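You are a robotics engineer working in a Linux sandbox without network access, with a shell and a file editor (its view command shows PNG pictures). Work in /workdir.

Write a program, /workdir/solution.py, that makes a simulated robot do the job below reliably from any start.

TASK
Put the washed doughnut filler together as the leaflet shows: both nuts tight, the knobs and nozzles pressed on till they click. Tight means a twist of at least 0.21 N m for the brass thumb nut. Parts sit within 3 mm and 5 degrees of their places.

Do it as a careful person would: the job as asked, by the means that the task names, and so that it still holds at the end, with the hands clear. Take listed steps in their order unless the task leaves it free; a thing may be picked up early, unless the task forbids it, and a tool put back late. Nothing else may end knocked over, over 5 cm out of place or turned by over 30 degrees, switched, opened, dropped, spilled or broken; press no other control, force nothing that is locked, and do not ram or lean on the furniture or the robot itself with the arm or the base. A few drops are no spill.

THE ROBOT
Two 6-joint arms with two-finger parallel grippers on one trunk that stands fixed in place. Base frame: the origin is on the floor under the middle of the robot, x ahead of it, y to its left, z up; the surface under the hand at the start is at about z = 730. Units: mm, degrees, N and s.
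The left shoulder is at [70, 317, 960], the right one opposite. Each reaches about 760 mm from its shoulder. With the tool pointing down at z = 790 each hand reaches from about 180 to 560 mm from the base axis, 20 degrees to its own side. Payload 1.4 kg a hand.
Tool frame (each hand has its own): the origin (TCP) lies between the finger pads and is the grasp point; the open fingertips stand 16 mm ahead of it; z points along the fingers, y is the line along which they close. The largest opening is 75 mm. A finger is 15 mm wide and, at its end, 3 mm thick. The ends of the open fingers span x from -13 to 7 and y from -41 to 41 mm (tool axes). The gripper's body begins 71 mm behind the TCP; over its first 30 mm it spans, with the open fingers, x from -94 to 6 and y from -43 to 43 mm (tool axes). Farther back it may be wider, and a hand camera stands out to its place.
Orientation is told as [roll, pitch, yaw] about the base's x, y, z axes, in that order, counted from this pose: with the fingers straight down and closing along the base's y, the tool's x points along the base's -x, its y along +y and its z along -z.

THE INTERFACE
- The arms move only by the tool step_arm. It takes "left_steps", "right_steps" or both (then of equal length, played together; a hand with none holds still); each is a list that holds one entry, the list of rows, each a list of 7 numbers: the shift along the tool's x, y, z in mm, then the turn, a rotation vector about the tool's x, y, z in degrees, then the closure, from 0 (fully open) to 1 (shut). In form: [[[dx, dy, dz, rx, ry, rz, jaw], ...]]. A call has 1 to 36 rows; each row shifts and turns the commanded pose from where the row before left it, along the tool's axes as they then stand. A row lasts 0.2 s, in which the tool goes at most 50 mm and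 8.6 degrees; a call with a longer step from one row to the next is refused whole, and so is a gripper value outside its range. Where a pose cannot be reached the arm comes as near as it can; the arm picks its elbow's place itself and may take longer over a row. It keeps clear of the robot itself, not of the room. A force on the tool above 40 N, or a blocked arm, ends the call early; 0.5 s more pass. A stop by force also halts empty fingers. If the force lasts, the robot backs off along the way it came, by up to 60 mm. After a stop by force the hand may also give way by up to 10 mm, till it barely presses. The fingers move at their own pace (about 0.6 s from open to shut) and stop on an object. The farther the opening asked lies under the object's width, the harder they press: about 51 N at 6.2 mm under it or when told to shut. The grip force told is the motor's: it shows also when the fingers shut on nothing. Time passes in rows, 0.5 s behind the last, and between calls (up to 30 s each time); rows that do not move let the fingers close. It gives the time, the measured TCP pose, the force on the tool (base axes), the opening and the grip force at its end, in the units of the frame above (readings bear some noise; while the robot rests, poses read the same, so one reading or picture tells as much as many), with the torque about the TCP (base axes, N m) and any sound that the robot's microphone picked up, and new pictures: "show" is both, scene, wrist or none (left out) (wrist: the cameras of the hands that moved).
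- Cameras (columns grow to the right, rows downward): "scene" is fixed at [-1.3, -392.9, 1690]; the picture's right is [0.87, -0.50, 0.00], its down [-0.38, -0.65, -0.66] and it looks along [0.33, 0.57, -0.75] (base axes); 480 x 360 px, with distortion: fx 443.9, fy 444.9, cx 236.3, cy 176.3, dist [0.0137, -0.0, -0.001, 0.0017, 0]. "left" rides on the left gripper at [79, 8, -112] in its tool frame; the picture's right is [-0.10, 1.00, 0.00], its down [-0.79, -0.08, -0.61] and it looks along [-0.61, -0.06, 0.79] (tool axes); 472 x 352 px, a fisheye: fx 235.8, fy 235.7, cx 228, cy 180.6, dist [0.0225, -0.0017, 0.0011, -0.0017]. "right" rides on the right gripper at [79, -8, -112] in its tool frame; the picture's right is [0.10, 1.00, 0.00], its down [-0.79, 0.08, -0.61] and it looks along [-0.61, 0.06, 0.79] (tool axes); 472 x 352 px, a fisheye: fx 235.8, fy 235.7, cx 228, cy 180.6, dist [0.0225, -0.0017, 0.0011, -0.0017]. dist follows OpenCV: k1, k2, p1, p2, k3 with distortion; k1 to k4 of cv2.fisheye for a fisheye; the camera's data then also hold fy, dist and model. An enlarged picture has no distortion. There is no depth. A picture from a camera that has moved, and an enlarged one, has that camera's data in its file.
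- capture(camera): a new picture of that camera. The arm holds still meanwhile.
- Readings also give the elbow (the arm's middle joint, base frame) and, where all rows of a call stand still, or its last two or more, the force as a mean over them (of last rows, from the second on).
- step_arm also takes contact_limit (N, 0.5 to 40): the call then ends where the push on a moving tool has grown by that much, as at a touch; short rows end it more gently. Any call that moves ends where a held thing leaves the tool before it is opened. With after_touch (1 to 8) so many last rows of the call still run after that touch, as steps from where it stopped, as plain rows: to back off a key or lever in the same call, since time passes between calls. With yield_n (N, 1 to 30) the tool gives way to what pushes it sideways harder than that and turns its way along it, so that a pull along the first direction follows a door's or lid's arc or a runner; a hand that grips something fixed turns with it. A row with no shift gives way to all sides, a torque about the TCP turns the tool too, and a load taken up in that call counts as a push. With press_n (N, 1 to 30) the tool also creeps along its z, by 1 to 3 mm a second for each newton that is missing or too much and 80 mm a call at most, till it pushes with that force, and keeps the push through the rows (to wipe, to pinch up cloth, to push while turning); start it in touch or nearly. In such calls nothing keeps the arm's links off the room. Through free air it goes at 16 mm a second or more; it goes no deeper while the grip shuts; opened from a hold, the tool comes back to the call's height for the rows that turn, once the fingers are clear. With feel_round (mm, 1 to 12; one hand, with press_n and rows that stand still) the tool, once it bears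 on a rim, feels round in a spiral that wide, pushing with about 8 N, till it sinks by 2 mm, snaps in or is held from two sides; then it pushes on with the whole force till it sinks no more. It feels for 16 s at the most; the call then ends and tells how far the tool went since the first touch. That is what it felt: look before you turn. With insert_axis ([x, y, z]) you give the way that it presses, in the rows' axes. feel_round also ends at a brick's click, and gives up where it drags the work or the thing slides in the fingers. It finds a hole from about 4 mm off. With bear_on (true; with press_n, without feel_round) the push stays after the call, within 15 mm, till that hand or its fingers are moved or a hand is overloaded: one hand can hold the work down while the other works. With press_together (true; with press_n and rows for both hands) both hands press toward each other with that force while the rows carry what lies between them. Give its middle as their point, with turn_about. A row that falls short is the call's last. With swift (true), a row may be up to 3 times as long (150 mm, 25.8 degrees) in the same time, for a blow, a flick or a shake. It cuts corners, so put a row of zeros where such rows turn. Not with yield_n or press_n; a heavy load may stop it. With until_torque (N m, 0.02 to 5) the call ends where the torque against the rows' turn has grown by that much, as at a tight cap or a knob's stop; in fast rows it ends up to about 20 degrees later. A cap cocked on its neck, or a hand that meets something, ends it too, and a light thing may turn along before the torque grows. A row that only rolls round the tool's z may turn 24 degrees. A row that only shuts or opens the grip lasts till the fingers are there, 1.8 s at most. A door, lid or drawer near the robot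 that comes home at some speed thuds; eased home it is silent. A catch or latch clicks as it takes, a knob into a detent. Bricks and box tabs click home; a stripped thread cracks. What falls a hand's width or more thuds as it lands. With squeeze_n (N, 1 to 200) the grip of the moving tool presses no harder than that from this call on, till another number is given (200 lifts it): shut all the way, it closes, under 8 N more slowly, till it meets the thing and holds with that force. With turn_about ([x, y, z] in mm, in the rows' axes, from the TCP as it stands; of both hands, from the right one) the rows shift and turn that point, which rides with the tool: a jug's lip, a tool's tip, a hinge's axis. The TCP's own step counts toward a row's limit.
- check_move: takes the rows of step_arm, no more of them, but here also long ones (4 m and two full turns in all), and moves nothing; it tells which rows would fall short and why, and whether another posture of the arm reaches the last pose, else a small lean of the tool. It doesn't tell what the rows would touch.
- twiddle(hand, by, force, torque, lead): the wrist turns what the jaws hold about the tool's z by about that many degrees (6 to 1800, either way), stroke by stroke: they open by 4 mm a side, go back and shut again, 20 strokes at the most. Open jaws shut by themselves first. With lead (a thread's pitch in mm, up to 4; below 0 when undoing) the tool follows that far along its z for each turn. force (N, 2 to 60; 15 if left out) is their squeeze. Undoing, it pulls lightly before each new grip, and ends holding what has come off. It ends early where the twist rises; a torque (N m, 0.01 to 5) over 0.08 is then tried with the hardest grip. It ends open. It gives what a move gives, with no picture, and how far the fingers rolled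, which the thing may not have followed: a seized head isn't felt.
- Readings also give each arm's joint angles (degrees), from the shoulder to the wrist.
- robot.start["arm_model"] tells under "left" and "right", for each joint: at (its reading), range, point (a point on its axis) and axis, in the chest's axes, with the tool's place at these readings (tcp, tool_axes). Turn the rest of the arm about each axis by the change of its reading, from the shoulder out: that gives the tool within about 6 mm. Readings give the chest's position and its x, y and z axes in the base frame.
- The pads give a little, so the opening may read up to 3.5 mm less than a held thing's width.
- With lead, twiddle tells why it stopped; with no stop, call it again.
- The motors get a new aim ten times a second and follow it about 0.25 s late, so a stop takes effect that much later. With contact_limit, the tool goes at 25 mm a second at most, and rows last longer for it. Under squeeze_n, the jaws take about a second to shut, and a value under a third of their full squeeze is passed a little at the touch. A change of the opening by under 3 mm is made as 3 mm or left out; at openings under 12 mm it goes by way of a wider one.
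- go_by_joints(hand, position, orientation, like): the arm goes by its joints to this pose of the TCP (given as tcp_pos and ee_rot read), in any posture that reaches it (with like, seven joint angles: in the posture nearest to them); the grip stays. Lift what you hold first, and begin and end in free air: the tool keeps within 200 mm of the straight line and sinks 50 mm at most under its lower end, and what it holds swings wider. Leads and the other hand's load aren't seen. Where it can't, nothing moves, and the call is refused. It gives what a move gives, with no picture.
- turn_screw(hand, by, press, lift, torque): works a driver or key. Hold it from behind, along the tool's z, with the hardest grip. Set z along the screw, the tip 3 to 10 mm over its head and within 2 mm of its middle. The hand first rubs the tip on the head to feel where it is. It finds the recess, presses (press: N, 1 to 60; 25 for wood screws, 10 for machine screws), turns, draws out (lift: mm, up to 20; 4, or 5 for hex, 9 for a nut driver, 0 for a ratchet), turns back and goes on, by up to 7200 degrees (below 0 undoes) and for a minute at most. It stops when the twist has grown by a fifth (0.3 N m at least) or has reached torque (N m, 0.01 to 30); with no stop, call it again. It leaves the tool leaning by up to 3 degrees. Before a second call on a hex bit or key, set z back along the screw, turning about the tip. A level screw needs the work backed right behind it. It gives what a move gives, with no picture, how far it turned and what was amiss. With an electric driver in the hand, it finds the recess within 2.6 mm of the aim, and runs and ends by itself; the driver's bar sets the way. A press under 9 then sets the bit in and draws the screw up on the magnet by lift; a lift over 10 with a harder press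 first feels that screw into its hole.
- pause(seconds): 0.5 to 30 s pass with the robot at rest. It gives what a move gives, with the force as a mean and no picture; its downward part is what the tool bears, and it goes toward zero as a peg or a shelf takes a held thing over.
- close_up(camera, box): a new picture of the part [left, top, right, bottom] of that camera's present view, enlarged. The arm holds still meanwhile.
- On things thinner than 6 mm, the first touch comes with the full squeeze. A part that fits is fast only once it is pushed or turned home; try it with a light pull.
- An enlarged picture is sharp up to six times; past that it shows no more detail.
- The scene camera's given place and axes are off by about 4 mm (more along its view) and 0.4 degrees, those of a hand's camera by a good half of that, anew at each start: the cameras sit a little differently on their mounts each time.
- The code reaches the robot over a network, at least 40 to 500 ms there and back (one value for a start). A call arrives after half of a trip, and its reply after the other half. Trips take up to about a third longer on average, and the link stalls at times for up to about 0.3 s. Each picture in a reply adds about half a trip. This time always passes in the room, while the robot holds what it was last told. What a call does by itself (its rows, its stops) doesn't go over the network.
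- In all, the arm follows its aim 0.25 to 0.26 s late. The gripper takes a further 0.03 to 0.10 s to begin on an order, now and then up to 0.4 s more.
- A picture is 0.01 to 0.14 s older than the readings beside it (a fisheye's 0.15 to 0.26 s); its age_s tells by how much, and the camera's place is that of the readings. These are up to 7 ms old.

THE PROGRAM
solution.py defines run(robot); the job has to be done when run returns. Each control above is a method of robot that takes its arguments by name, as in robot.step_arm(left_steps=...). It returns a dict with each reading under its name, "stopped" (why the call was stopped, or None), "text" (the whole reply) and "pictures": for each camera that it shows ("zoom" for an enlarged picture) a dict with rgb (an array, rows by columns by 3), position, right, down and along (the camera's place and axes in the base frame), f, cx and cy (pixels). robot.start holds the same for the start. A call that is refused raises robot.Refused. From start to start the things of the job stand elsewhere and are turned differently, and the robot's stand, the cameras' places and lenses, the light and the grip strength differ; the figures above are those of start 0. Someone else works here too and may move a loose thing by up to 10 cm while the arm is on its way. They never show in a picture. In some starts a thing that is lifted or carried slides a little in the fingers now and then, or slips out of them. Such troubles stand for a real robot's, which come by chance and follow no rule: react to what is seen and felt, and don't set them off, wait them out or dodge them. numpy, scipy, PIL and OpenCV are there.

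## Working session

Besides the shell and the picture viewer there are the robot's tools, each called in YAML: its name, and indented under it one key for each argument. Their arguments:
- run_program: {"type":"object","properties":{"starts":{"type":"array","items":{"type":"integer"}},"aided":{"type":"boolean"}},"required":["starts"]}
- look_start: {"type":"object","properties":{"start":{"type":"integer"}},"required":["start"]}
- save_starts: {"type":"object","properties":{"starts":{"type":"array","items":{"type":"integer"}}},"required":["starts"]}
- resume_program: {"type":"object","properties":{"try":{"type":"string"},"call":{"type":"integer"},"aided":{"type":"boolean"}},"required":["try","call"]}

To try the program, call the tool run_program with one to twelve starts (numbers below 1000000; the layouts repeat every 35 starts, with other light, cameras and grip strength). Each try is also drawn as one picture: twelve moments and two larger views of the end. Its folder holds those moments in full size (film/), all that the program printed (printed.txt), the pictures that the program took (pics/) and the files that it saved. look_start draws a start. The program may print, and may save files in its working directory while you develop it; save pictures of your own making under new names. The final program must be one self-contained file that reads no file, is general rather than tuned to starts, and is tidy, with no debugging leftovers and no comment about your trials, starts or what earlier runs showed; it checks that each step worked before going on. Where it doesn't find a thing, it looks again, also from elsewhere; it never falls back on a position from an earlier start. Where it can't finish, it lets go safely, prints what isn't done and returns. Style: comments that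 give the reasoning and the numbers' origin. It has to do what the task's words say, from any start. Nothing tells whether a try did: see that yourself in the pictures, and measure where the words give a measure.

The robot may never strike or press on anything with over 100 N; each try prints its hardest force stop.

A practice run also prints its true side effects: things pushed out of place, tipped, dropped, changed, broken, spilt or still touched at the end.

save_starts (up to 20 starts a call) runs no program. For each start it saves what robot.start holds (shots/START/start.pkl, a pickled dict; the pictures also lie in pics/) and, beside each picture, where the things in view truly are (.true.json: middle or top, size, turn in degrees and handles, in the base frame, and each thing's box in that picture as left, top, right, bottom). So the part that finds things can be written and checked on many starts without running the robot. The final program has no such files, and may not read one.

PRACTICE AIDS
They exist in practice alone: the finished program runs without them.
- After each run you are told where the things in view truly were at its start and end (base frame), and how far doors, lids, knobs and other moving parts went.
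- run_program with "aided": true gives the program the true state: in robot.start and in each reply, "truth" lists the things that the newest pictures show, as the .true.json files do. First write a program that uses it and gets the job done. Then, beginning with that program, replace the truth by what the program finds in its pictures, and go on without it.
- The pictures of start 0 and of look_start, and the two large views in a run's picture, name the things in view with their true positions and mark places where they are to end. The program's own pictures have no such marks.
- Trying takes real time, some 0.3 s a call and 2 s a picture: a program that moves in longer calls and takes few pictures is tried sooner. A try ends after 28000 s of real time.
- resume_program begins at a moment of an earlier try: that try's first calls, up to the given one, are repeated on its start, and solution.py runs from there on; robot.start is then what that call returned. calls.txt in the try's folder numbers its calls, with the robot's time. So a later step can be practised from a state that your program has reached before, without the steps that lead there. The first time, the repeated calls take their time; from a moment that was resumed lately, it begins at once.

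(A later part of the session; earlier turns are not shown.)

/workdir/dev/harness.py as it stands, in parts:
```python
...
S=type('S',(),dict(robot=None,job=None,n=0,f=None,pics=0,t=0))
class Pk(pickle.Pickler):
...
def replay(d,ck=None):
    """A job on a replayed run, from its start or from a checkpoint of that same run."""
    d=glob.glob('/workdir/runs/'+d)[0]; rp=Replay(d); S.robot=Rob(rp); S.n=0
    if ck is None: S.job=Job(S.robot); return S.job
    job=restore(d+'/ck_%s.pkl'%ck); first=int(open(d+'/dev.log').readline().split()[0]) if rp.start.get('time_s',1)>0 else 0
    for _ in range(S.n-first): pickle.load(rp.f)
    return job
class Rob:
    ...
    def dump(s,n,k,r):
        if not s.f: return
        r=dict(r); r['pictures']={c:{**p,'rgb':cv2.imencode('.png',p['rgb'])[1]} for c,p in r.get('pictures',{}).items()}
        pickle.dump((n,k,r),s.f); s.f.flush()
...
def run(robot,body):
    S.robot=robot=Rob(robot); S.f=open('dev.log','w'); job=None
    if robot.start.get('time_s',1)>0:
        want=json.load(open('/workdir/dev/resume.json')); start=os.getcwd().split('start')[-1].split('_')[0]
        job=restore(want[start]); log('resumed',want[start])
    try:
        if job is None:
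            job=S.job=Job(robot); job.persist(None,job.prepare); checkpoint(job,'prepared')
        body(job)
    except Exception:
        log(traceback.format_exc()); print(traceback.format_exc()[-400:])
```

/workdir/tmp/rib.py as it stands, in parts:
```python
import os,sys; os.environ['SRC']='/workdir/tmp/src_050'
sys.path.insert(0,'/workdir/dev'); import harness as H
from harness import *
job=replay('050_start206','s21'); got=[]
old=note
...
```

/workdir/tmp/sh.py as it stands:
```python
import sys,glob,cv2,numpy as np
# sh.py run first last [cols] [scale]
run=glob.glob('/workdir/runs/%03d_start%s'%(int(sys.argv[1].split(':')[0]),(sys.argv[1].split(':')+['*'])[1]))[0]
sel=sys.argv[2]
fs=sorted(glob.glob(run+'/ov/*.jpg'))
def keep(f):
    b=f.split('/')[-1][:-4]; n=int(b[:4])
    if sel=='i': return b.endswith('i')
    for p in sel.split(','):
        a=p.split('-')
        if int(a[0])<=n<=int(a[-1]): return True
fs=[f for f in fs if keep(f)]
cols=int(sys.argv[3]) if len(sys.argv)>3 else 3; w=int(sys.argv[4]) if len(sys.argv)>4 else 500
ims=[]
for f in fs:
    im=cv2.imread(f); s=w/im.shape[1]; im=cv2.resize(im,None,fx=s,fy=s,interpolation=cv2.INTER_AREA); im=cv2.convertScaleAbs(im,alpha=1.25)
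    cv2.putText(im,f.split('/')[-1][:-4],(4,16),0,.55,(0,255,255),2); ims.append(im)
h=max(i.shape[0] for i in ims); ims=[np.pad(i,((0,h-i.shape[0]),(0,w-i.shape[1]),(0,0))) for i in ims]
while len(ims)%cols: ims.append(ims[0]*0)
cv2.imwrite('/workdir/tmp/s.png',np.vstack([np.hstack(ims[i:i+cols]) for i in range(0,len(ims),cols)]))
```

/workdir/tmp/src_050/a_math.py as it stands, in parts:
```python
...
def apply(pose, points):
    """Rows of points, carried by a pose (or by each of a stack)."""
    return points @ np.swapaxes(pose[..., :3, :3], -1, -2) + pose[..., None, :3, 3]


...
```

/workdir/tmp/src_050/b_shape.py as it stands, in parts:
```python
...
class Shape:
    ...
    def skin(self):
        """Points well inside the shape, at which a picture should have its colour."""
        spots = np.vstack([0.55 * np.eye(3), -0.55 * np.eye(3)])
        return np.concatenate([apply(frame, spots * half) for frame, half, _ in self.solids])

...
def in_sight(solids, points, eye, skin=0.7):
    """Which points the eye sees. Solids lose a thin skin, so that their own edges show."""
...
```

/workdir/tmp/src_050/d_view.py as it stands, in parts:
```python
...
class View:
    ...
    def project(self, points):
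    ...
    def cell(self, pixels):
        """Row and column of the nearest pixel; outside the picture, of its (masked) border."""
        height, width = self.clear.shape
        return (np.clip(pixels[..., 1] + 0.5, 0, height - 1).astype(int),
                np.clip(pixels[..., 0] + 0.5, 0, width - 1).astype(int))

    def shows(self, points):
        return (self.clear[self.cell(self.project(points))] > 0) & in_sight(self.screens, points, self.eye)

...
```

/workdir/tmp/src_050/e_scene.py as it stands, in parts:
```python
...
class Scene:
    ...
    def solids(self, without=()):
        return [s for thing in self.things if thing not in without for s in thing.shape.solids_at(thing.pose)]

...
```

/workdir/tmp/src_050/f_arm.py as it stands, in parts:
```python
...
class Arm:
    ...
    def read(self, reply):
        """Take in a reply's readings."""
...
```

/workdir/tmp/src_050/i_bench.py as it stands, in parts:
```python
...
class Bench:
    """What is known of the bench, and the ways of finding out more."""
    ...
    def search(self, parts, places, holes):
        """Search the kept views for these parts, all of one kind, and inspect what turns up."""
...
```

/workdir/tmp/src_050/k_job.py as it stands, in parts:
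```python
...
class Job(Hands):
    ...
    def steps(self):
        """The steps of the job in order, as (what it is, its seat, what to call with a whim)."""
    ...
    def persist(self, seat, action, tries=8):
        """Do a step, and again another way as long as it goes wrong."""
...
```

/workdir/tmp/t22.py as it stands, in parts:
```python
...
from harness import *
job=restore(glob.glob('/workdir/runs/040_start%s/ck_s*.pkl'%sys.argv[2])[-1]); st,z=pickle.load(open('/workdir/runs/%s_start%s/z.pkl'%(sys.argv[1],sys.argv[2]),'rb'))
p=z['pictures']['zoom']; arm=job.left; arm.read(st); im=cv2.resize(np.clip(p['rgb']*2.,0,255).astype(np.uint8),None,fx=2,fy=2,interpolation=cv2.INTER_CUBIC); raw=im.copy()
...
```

```bash
cd /workdir; cat > tmp/kb.py <<'E'
import os,sys; os.environ['SRC']='/workdir/tmp/src_050'
sys.path.insert(0,'/workdir/dev'); import harness as H
from harness import *
got=[]
def note(what,*a):
    if what in('refit','inspect') and a[0].kind is KNOB:
        part=a[0]; pose=part.pose if what=='refit' else a[2]; skin=apply(pose,part.shape.skin); sc=S.job.scene; o=[]
        for v in a[-1]:
            m=v.shows(skin)&in_sight(sc.solids([part]),skin,v.eye)
            if m.any():
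                rgb=v.image[v.cell(v.project(skin[m]))].astype(float); o.append('%3d/%3d %s'%(np.median(rgb.mean(1)),np.percentile(rgb.mean(1),90),np.round(np.median(rgb/rgb.sum(1,keepdims=True),0),2)))
        print(S.n,what,'%.2f'%max(a[1]),*o)
H.note=note; H.log=lambda *a:None
for r in sys.argv[1:]:
    print(r); job=replay('050_start'+r,'s17')
    try:
        for name,seat,act in list(job.steps())[19:22]: job.persist(seat,act)
    except Exception as e: print('end',repr(e))
E
(python tmp/kb.py 34 2>&1 | head -30 > tmp/o1.txt &  python tmp/kb.py 33 221 228 2>&1 | awk 'NR%2==1' > tmp/o2.txt; wait); cat tmp/o1.txt tmp/o2.txt; python tmp/sh.py 050:34 781,792,796 4 400
```

```text
34
675 refit 0.50  34/ 40 [0.33 0.33 0.34]  29/ 45 [0.3  0.33 0.37]
683 refit 0.37  26/ 54 [0.34 0.33 0.33]  27/ 43 [0.32 0.33 0.34]
686 refit 0.46  24/ 54 [0.34 0.33 0.33]  25/ 43 [0.32 0.33 0.34]
697 refit 0.48  29/ 45 [0.34 0.33 0.34]  34/ 55 [0.33 0.33 0.34]
702 refit 0.50  24/ 28 [0.33 0.32 0.34]  28/ 43 [0.3  0.33 0.37]
710 refit 0.49  24/ 59 [0.34 0.33 0.33]  25/ 58 [0.33 0.33 0.34]
713 refit 0.54  21/ 52 [0.34 0.32 0.34]  26/ 57 [0.32 0.33 0.34]
724 refit 0.46  27/ 41 [0.33 0.33 0.33]  35/ 54 [0.32 0.33 0.35]
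729 refit 0.03  66/ 69 [0.19 0.32 0.49]  72/ 80 [0.18 0.31 0.5 ]
739 inspect 0.03  36/ 52 [0.22 0.32 0.47]  30/ 45 [0.26 0.31 0.43]
743 inspect 0.00  76/ 78 [0.2  0.31 0.48]  71/ 76 [0.19 0.31 0.5 ]
747 inspect 0.02  65/ 68 [0.19 0.31 0.49]  73/113 [0.18 0.32 0.51]
774 inspect 0.03  52/ 96 [0.33 0.33 0.34]
778 inspect 0.03  69/112 [0.36 0.32 0.32]  39/ 45 [0.32 0.33 0.35]
781 inspect 0.41  34/ 43 [0.42 0.29 0.29]
792 inspect 0.15  93/ 96 [0.33 0.33 0.34]
796 inspect 0.06  47/ 55 [0.61 0.2  0.19]  42/ 87 [0.55 0.22 0.23]
800 inspect 0.04  63/ 72 [0.33 0.33 0.34]  92/107 [0.32 0.33 0.35]
803 inspect 0.00  50/ 59 [0.33 0.33 0.34]
825 inspect 0.32  52/ 65 [0.36 0.32 0.32]  42/ 90 [0.41 0.29 0.3 ]
837 inspect 0.04  93/108 [0.34 0.33 0.32]  47/ 67 [0.34 0.33 0.33]
841 inspect 0.19  48/100 [0.39 0.31 0.31]  47/ 89 [0.38 0.3  0.31]
854 refit 0.18  55/ 83 [0.38 0.3  0.32]  60/ 93 [0.36 0.31 0.33]
864 refit 0.19 183/199 [0.33 0.33 0.34]  51/ 73 [0.41 0.29 0.3 ]
869 refit 0.17 124/136 [0.33 0.33 0.34]  48/ 69 [0.42 0.29 0.3 ]
882 inspect 0.03  60/107 [0.33 0.33 0.34]
886 inspect 0.32  51/ 58 [0.39 0.3  0.3 ]  43/ 91 [0.4  0.29 0.3 ]
897 inspect 0.03  82/180 [0.33 0.33 0.34]
899 inspect 0.01  69/ 99 [0.33 0.33 0.34]
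33
679 refit 0.55  26/ 38 [0.34 0.33 0.34]  21/ 21 [0.33 0.33 0.34]
694 refit 0.54  36/ 44 [0.33 0.33 0.33]  35/ 60 [0.33 0.33 0.34]
707 refit 0.49  24/ 50 [0.34 0.33 0.33]  27/ 50 [0.33 0.33 0.34]
723 refit 0.54  32/ 47 [0.33 0.33 0.34]  37/ 59 [0.33 0.33 0.34]
736 refit 0.54  23/ 36 [0.34 0.33 0.33]  27/ 35 [0.33 0.33 0.34]
752 refit 0.58  32/ 38 [0.33 0.33 0.34]  34/ 58 [0.33 0.33 0.34]
679 refit 0.58  34/ 37 [0.33 0.33 0.35]  29/ 49 [0.3  0.33 0.37]
691 refit 0.52  27/ 55 [0.33 0.33 0.34]  26/ 42 [0.32 0.32 0.35]
707 refit 0.58  38/ 42 [0.33 0.33 0.34]  33/ 50 [0.3  0.32 0.37]
718 refit 0.44  23/ 46 [0.33 0.33 0.34]
735 refit 0.59  41/ 46 [0.33 0.33 0.34]  31/ 52 [0.31 0.32 0.37]
746 refit 0.44  21/ 40 [0.33 0.33 0.35]  23/ 23 [0.32 0.32 0.35]
228
690 refit 0.43  26/ 55 [0.34 0.33 0.33]  37/ 40 [0.32 0.33 0.35]
706 refit 0.49  28/ 46 [0.33 0.33 0.34]  30/ 52 [0.32 0.33 0.36]
719 refit 0.46  22/ 49 [0.33 0.33 0.34]  28/ 28 [0.31 0.34 0.35]
734 refit 0.48  27/ 41 [0.33 0.33 0.34]  31/ 53 [0.32 0.33 0.35]
748 refit 0.45  17/ 35 [0.33 0.33 0.34]
761 refit 0.49  28/ 40 [0.33 0.33 0.34]  29/ 53 [0.32 0.33 0.35]
```

View /workdir/tmp/s.png

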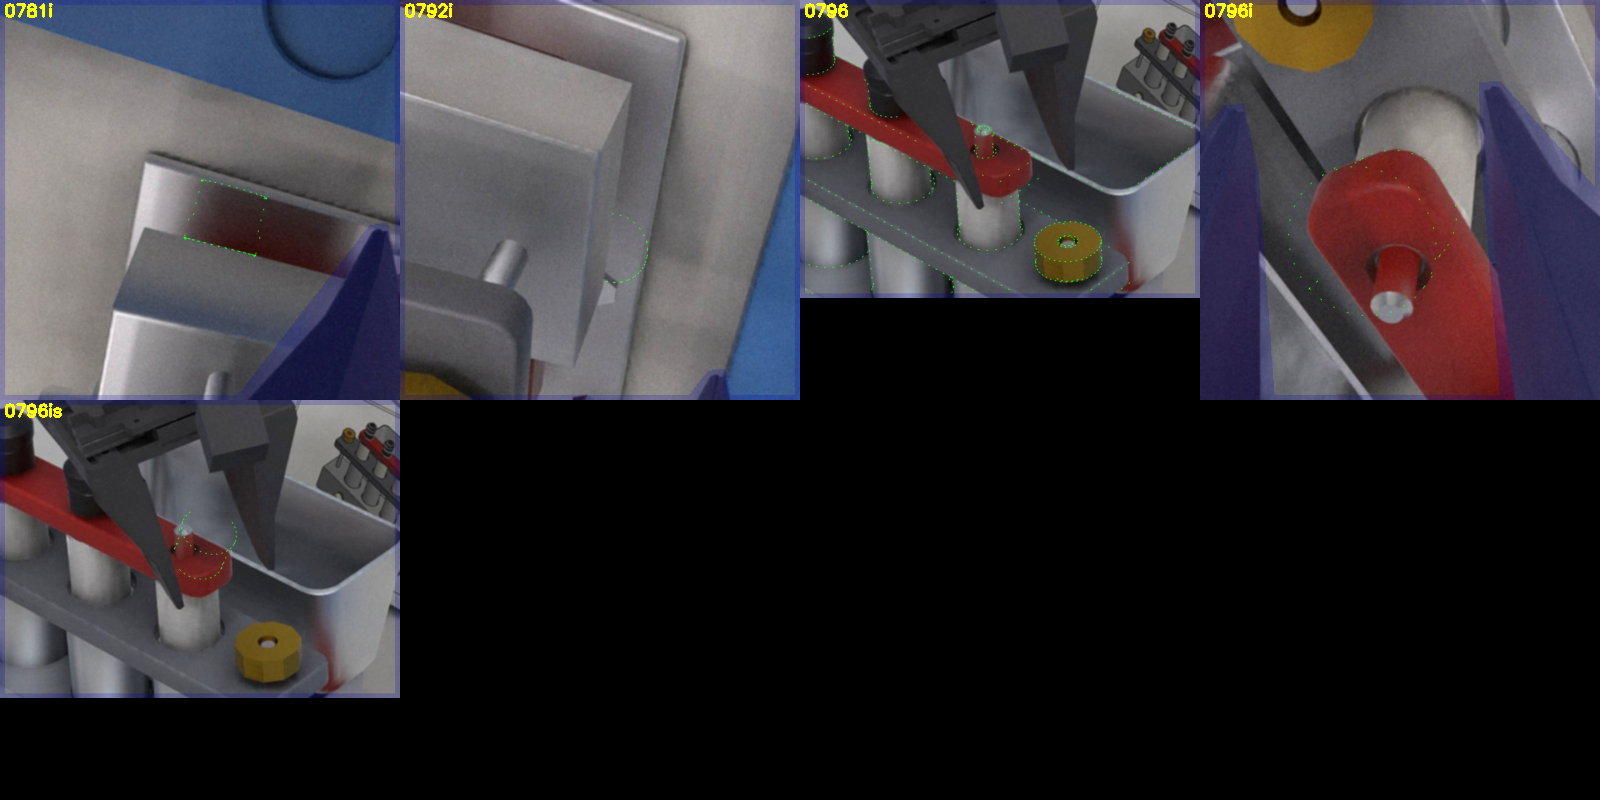

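```bash
cd /workdir; ls tmp/insp | head; python - <<'E'
import glob,re
for d in sorted(glob.glob('runs/04[69]_start*')+glob.glob('runs/050_start*')):
    L=open(d+'/dev.log').read().split('\n'); ck='-'; out=[]
    for l in L:
        m=re.search(r'CHECKPOINT (\w+)',l)
        if m: ck=m.group(1)
        m=re.search(r'^ *(\d+).* inspect (\w+) \[([^\]]*)\]',l)
        if m:
            s=max(map(float,m.group(3).split()))
            if ck!='-' or s<0.28: out.append('%s@%s:%s=%.2f'%(m.group(2),ck,m.group(1),s))
    if out: print(d[5:],len(out),' '.join(out[:7]))
E
```

```text
039_start13_36.pkl
039_start13_39.pkl
039_start13_42.pkl
039_start13_45.pkl
039_start13_48.pkl
039_start13_51.pkl
039_start13_56.pkl
039_start13_62.pkl
039_start18_36.pkl
039_start18_39.pkl
046_start109 1 ball@-:38=0.22
046_start20 1 ball@s01:145=0.52
046_start21 5 barrel@-:57=0.00 ball@s01:140=0.48 nut@s06:307=0.50 nut@s06:341=0.45 nut@s07:400=0.39
046_start23 3 nut@s07:278=0.53 nut@s07:296=0.47 piston@s13:529=0.48
046_start24 2 barrel@s02:141=0.43 nozzle@s22:1091=0.41
046_start25 2 nozzle@s20:767=0.29 nozzle@s21:912=0.50
046_start26 7 barrel@s02:193=0.45 nut@s06:331=0.39 nut@s07:400=0.19 nut@s07:418=0.21 nut@s07:435=0.43 nut@s07:451=0.48 nut@s07:468=0.45
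046_start35 2 barrel@s02:141=0.44 nut@s07:299=0.32
046_start77 26 ball@-:39=0.24 piston@s04:240=0.00 piston@s04:243=0.00 piston@s04:246=0.03 piston@s04:248=0.02 piston@s04:275=-0.00 piston@s04:278=0.04
046_start78 1 nut@s07:269=0.53
046_start83 1 nut@s07:293=0.57
049_start23 3 barrel@-:63=0.22 nut@s07:311=0.54 nut@s07:329=0.49
049_start24 1 nozzle@s22:944=0.39
049_start25 1 barrel@s04:289=0.41
049_start27 2 ball@-:47=0.26 barrel@s04:238=0.43
049_start28 21 ball@-:39=0.21 ball@-:43=0.21 ball@-:47=0.14 nut@-:51=0.23 nut@-:62=0.19 barrel@-:70=0.24 barrel@-:91=0.25
049_start29 2 nut@s07:275=0.35 nozzle@s22:824=0.51
049_start30 8 barrel@-:76=0.25 nut@s07:344=0.47 nut@s07:399=0.38 nut@s07:417=0.39 nut@s07:433=0.46 nut@s07:452=0.31 nut@s07:470=0.47
049_start31 4 ball@s01:162=0.27 ball@s01:185=0.50 ball@s01:214=0.00 ball@s01:238=0.00
049_start32 2 ball@-:37=0.27 nozzle@s22:899=0.49
049_start35 3 ball@-:40=0.27 nut@s07:321=0.30 piston@s15:671=0.42
049_start77 7 ball@-:43=0.26 barrel@-:72=0.25 barrel@-:80=0.22 barrel@s04:305=0.39 piston@s07:573=0.39 nut@s07:600=0.00 nut@s07:623=0.48
050_start205 2 barrel@s04:254=0.43 barrel@s04:329=0.54
050_start206 2 ball@-:46=0.24 plate@s05:363=0.49
050_start212 10 ball@-:40=0.22 ball@-:43=0.02 ball@-:46=0.00 barrel@-:72=0.02 barrel@-:82=0.05 barrel@-:86=0.03 barrel@-:90=0.00
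050_start216 1 barrel@-:64=0.27
050_start217 2 ball@-:43=0.20 nut@s07:399=0.42
050_start221 1 barrel@-:68=0.26
050_start226 2 barrel@-:64=0.24 piston@s07:318=0.39
050_start231 3 nut@-:54=0.26 barrel@s03:186=0.45 bar@s16:731=0.62
050_start33 1 ball@-:45=0.27
050_start34 25 barrel@-:79=0.23 bar@s16:642=0.44 knob@s19:739=0.03 knob@s19:743=-0.00 knob@s19:747=0.02 knob@s19:774=0.03 knob@s19:778=0.03
```

```bash
cd /workdir; W=170 ./lg 050 212 30 130 | grep -v refit | head -30; python tmp/sh.py 050:212 i 6 266
```

```text
40 inspect ball [0.22] (405,642,739|z 0,0,1.00)
43 inspect ball [0.02] (545,347,739|z 0,0,1.00)
46 inspect ball [0] (567,439,740|z 0,0,1.00)
50 inspect nut [0.07 0.06 0.07 0.38] (445,102,739|z 0.01,0,1.00)
53 ends nut(445,103,738|z 0.01,0,1.00) 0 0.13
57 inspect nut [0.02 0 -0.01 0.32] (311,155,737|z 0,0.01,1.00)
61 ends nut(311,156,736|z 0,0.01,1.00) 0 0.10
65 inspect barrel [0.07 0.04 0 0 0.46 0.38 0.10 0.01 0.46 0.38 0.10 0.01] (286,422,759|z -0.01,-0.01,1.00)
69 ends barrel(286,421,759|z 0,0,1.00) 0 0.02
72 inspect barrel [0 0.02] (594,539,760|z 0,0,-1.00)
76 inspect barrel [0.47 0.35] (274,282,759|z 0,0.01,1.00)
79 ends barrel(274,282,759|z 0,0.01,1.00) 0 0.07
82 inspect barrel [0 0 -0.01 0.05] (493,387,763|z 0.03,0.41,-0.91)
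86 inspect barrel [0.02 0.02 0.02 0.03] (280,73,759|z 0.97,-0.26,0)
90 inspect barrel [0 0 0 0] (482,186,779|z -1.00,0,0)
90 scan 692 1 0.04 0.04
95 inspect ball [0.05] (564,453,739|z 0,0,1.00)
99 inspect barrel [0.34 0.28] (586,556,760|z -0.01,-0.01,1.00)
102 ends barrel(586,556,760|z -0.01,-0.02,1.00) 0 0.02
102 STEP 0 put on a ball
102 scan 75 5 0.03 0.03
115 inspect ball [0.37] (565,454,739|z 0,0,1.00)
118 inspect ball [0.45] (544,361,739|z 0,0,1.00)
118 plan left False 0.84 ball(401,646,739|z 0,0,1.00) (-1,0,11|z 0,0,-1.00) (409,277,786|z 0,0,1.00)
123 pick ball(396,653,739|z 0,0,1.00) (397,652,750|z 0,0,-1.00) [-4.49 7.34 -0.05 -0. 0. -0. ] 5.41
126 gripped 17.10 19
```

View /workdir/tmp/s.png

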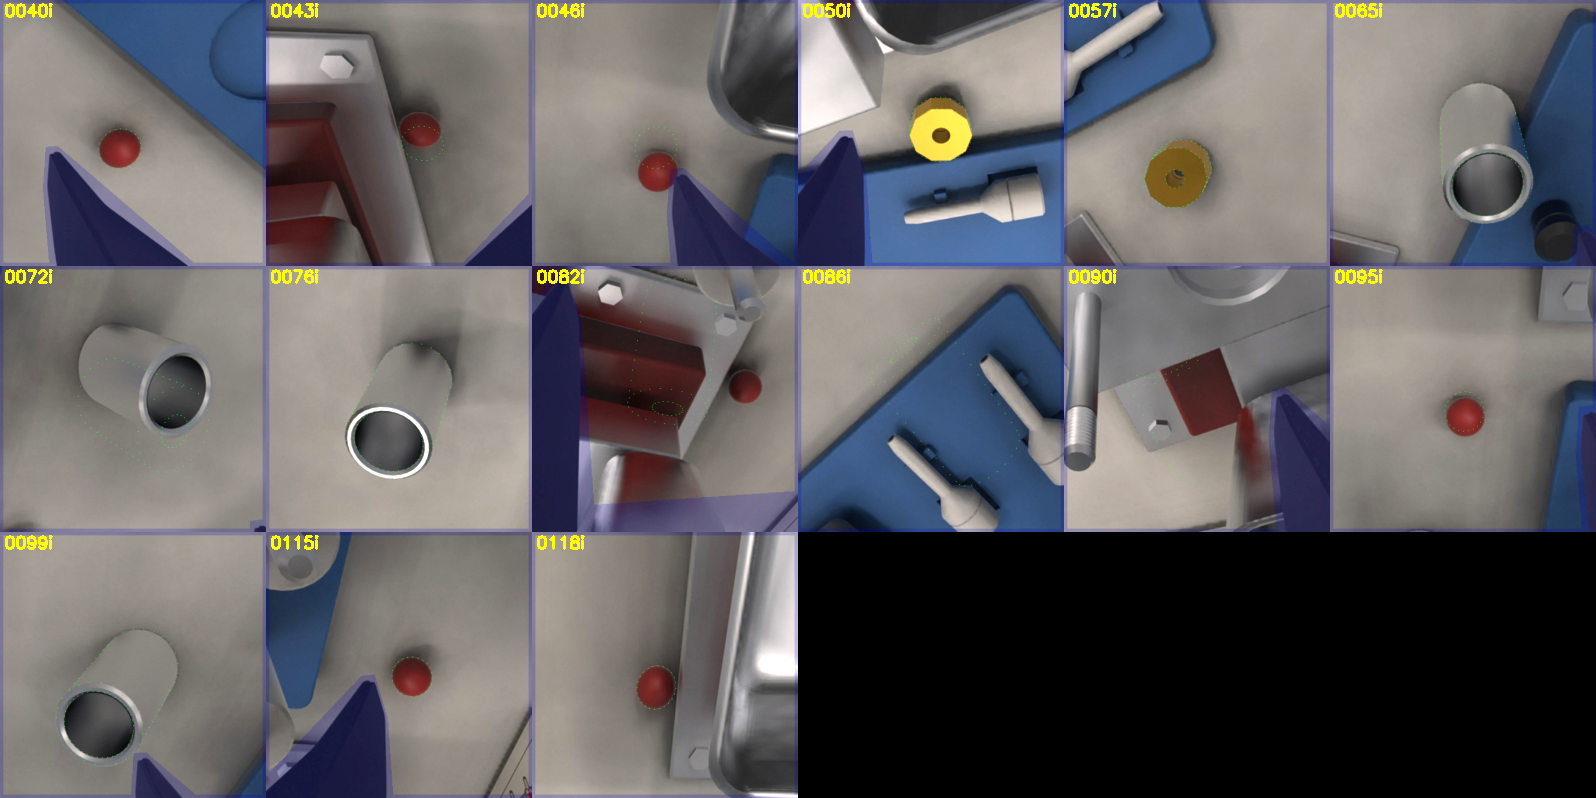

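```bash
cd /workdir; mkdir -p tmp/bf; cat > dev/grab.py <<'E'
# grab.py RUN START CK LAST : replays with that run's sources and saves the arguments of each best_fit
import os,sys; run,start,ck,last=sys.argv[1:5]; os.environ['SRC']='/workdir/tmp/src_'+run
sys.path.insert(0,'/workdir/dev'); import harness as H
from harness import *
H.note=lambda *a:None; H.log=lambda *a:None
old=Bench.best_fit
def bf(self,part,guesses,close):
    for v in self.views+close: v.maps={}
    views=self.views; self.views=views[-12:]; self.extra=(part,guesses,close)
    with open('/workdir/tmp/bf/%s_%s_%04d.pkl'%(run,start,S.n),'wb') as f: Pk(f).dump((S.n,self))
    self.views=views; del self.extra
    r=old(self,part,guesses,close); print(run,start,S.n,part.kind.name,'%.2f'%r[0],flush=True)
    if S.n>=int(last): sys.exit()
    return r
Bench.best_fit=bf
job=replay('%s_start%s'%(run,start),None if ck=='-' else ck)
for name,seat,act in list(job.steps())[0 if ck=='-' else 1+getattr(job,'done',0):]: job.persist(seat,act)
E
grep -c best_fit tmp/src_04[69]/i_bench.py; W=150 ./lg 049 28 | grep -e inspect -e MISHAP -e STEP | head -40
(python dev/grab.py 050 212 - 118; python dev/grab.py 049 28 - 130; python dev/grab.py 049 31 s01 238 ) > tmp/o1.txt 2>&1 &
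(python dev/grab.py 050 34 s19 899; python dev/grab.py 049 77 s07 623 ) > tmp/o2.txt 2>&1; wait; cat tmp/o1.txt tmp/o2.txt | tr '\n' ';'
```

```text
tmp/src_046/i_bench.py:2
tmp/src_049/i_bench.py:2
39 inspect ball [0.21] (569,636,739|z 0,0,1.00)
43 inspect ball [0.21] (341,268,739|z 0,0,1.00)
47 inspect ball [0.14] (579,573,739|z 0,0,1.00)
51 inspect nut [0.18 0.13 0.19 0.19 0.23 0.23 0 0.10 0.23 0.23 0 0.09 0.15 0 0] (598,51,749|z -0.01,0.01,-1.00)
62 inspect nut [0.17 0.17 0.18 0.17 0.18 0.08 0.19 0.19 0.16] (225,52,740|z 0.07,-0.04,1.00)
70 inspect barrel [0.04 0.05 0.02 0.04 0.20 0.24 0.18 0.17 0.12] (221,626,759|z 0.01,0.01,-1.00)
80 inspect barrel [0.23 0.12 0.26 0.29] (587,301,759|z 0,0.01,-1.00)
91 inspect barrel [0.22 0.22 0.08 0 0.23 0.22 0.20 0.22 0.25] (323,652,757|z -0.01,0,1.00)
99 inspect ball [0.16] (580,574,738|z 0,0,1.00)
99 STEP 0 put on a ball
111 inspect ball [0.12] (579,574,739|z 0,0,1.00)
139 inspect ball [0.14] (579,573,739|z 0,0,1.00)
158 STEP 1 put on a ball
170 inspect ball [0.11] (579,574,739|z 0,0,1.00)
196 inspect ball [0.16] (580,574,739|z 0,0,1.00)
221 STEP 2 put on a ball
233 inspect ball [0.17] (580,574,739|z 0,0,1.00)
259 STEP 3 put on a barrel
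271 MISHAP the barrel slipped out of the fingers
281 inspect barrel [0.15 0.16 0.20 0.18 0.19 0.19 0.18] (211,538,760|z 0.01,0,1.00)
318 STEP 4 put on a barrel
345 STEP 5 put on a barrel
373 inspect barrel [0.37 0.35 0.09 0.07] (578,324,759|z 0.01,-0.01,1.00)
429 STEP 6 put on a plate
499 STEP 7 put on a nut
523 MISHAP the nut is not where it was
536 inspect nut [0.17 0.15 0.05 0.05 0.16 0.10 0.14 0.10 0.47 0.47 0.47] (454,430,742|z 0.23,-0.70,0.68)
574 STEP 8 put on a nut
600 inspect nut [0.24 0.20 0.24 0.24 0.17 0.14 0.43 0.43 0.43] (481,429,741|z 0.32,-0.55,0.77)
619 inspect nut [0 0.21 0.14 0.28] (508,430,736|z -0.05,-0.23,0.97)
649 inspect nut [0.16 0.13 0.14 0.14 0.13 0.08 0.19 0.12 0.06 0.04 0.44 0.44 0] (508,430,740|z 0.31,-0.54,0.78)
668 inspect nut [0 0.15 0.16 0.10 0.16 0.07 0.35 0 0.07 0.05 0.20 0.10] (533,431,738|z 0.25,-0.55,0.80)
687 inspect nut [0.33 0.10 0.03 0.26] (559,433,739|z 0.22,-0.51,0.83)
760 STEP 9 run a nut down
821 STEP 10 run a nut down
883 STEP 11 tighten a nut
919 STEP 12 tighten a nut
951 STEP 13 tighten a nut
963 STEP 14 put on a piston
1000 STEP 15 put on a piston
Traceback (most recent call last):;  File "/workdir/dev/grab.py", line 16, in <module>;    job=replay('%s_start%s'%(run,start),None if ck=='-' else ck);  File "/workdir/dev/harness.py", line 38, in replay;    d=glob.glob('/workdir/runs/'+d)[0]; rp=Replay(d); S.robot=Rob(rp); S.n=0;      ~~~~~~~~~~~~~~~~~~~~~~~~~~~~~^^^;IndexError: list index out of range;Traceback (most recent call last):;  File "/workdir/dev/grab.py", line 16, in <module>;    job=replay('%s_start%s'%(run,start),None if ck=='-' else ck);  File "/workdir/dev/harness.py", line 38, in replay;    d=glob.glob('/workdir/runs/'+d)[0]; rp=Replay(d); S.robot=Rob(rp); S.n=0;      ~~~~~~~~~~~~~~~~~~~~~~~~~~~~~^^^;IndexError: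 list index out of range;Traceback (most recent call last):;  File "/workdir/dev/grab.py", line 16, in <module>;    job=replay('%s_start%s'%(run,start),None if ck=='-' else ck);  File "/workdir/dev/harness.py", line 38, in replay;    d=glob.glob('/workdir/runs/'+d)[0]; rp=Replay(d); S.robot=Rob(rp); S.n=0;      ~~~~~~~~~~~~~~~~~~~~~~~~~~~~~^^^;IndexError: list index out of range;Traceback (most recent call last):;  File "/workdir/dev/grab.py", line 16, in <module>;    job=replay('%s_start%s'%(run,start),None if ck=='-' else ck);  File "/workdir/dev/harness.py", line 38, in replay;    d=glob.glob('/workdir/runs/'+d)[0]; rp=Replay(d); S.robot=Rob(rp); S.n=0;      ~~~~~~~~~~~~~~~~~~~~~~~~~~~~~^^^;IndexError: list index out of range;Traceback (most recent call last):;  File "/workdir/dev/grab.py", line 16, in <module>;    job=replay('%s_start%s'%(run,start),None if ck=='-' else ck);  File "/workdir/dev/harness.py", line 38, in replay;    d=glob.glob('/workdir/runs/'+d)[0]; rp=Replay(d); S.robot=Rob(rp); S.n=0;      ~~~~~~~~~~~~~~~~~~~~~~~~~~~~~^^^;IndexError: list index out of range;
```

```bash
cd /workdir; sed -i 's/\brun,start/rn,start/g; s/src_'"'"'+run/src_'"'"'+rn/' dev/grab.py
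(python dev/grab.py 050 212 - 118; python dev/grab.py 049 28 s06 687; python dev/grab.py 049 31 s01 238 ) > tmp/o1.txt 2>&1 &
(python dev/grab.py 050 34 s19 899; python dev/grab.py 049 77 s07 623; python dev/grab.py 046 26 s07 435 ) > tmp/o2.txt 2>&1; wait; cat tmp/o1.txt tmp/o2.txt | tr '\n' ';'
```

```text
050 212 40 ball 0.22;050 212 43 ball 0.02;050 212 46 ball 0.00;050 212 50 nut 0.38;050 212 57 nut 0.32;050 212 65 barrel 0.46;050 212 72 barrel 0.02;050 212 76 barrel 0.47;050 212 82 barrel 0.05;050 212 86 barrel 0.03;050 212 90 barrel 0.00;050 212 95 ball 0.05;050 212 99 barrel 0.34;050 212 115 ball 0.37;050 212 118 ball 0.45;Traceback (most recent call last):;  File "/workdir/dev/grab.py", line 16, in <module>;    job=replay('%s_start%s'%(rn,start),None if ck=='-' else ck);  File "/workdir/dev/harness.py", line 40, in replay;    job=restore(d+'/ck_%s.pkl'%ck); first=int(open(d+'/dev.log').readline().split()[0]) if rp.start.get('time_s',1)>0 else 0;  File "/workdir/dev/harness.py", line 120, in restore;    w.scene=sc; w.mount=w.camera; w.camera=sc.add(w.mount,np.eye(4),w.WOBBLE); w.lens.camera=w.camera;                                                                    ^^^^^^^^;AttributeError: 'Watcher' object has no attribute 'WOBBLE';Traceback (most recent call last):;  File "/workdir/dev/grab.py", line 16, in <module>;    job=replay('%s_start%s'%(rn,start),None if ck=='-' else ck);  File "/workdir/dev/harness.py", line 40, in replay;    job=restore(d+'/ck_%s.pkl'%ck); first=int(open(d+'/dev.log').readline().split()[0]) if rp.start.get('time_s',1)>0 else 0;  File "/workdir/dev/harness.py", line 120, in restore;    w.scene=sc; w.mount=w.camera; w.camera=sc.add(w.mount,np.eye(4),w.WOBBLE); w.lens.camera=w.camera;                                                                    ^^^^^^^^;AttributeError: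 'Watcher' object has no attribute 'WOBBLE';050 34 739 knob 0.03;050 34 743 knob 0.00;050 34 747 knob 0.02;050 34 774 knob 0.03;050 34 778 knob 0.03;050 34 781 knob 0.41;050 34 792 knob 0.15;050 34 796 knob 0.06;050 34 800 knob 0.04;050 34 803 knob 0.00;050 34 825 knob 0.32;050 34 837 knob 0.04;050 34 841 knob 0.19;050 34 882 knob 0.03;050 34 886 knob 0.32;050 34 897 knob 0.03;050 34 899 knob 0.01;Traceback (most recent call last):;  File "/workdir/dev/grab.py", line 16, in <module>;    job=replay('%s_start%s'%(rn,start),None if ck=='-' else ck);  File "/workdir/dev/harness.py", line 40, in replay;    job=restore(d+'/ck_%s.pkl'%ck); first=int(open(d+'/dev.log').readline().split()[0]) if rp.start.get('time_s',1)>0 else 0;  File "/workdir/dev/harness.py", line 120, in restore;    w.scene=sc; w.mount=w.camera; w.camera=sc.add(w.mount,np.eye(4),w.WOBBLE); w.lens.camera=w.camera;                                                                    ^^^^^^^^;AttributeError: 'Watcher' object has no attribute 'WOBBLE';Traceback (most recent call last):;  File "/workdir/dev/grab.py", line 16, in <module>;    job=replay('%s_start%s'%(rn,start),None if ck=='-' else ck);  File "/workdir/dev/harness.py", line 40, in replay;    job=restore(d+'/ck_%s.pkl'%ck); first=int(open(d+'/dev.log').readline().split()[0]) if rp.start.get('time_s',1)>0 else 0;  File "/workdir/dev/harness.py", line 114, in restore;    r=type('R',(),dict(start=Replay(os.path.dirname(path)).start)); job.watcher=Watcher(r,job.scene,(job.left,job.right)); job.watcher.robot=S.robot;                                                                                ^^^^^^^;NameError: name 'Watcher' is not defined;
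```

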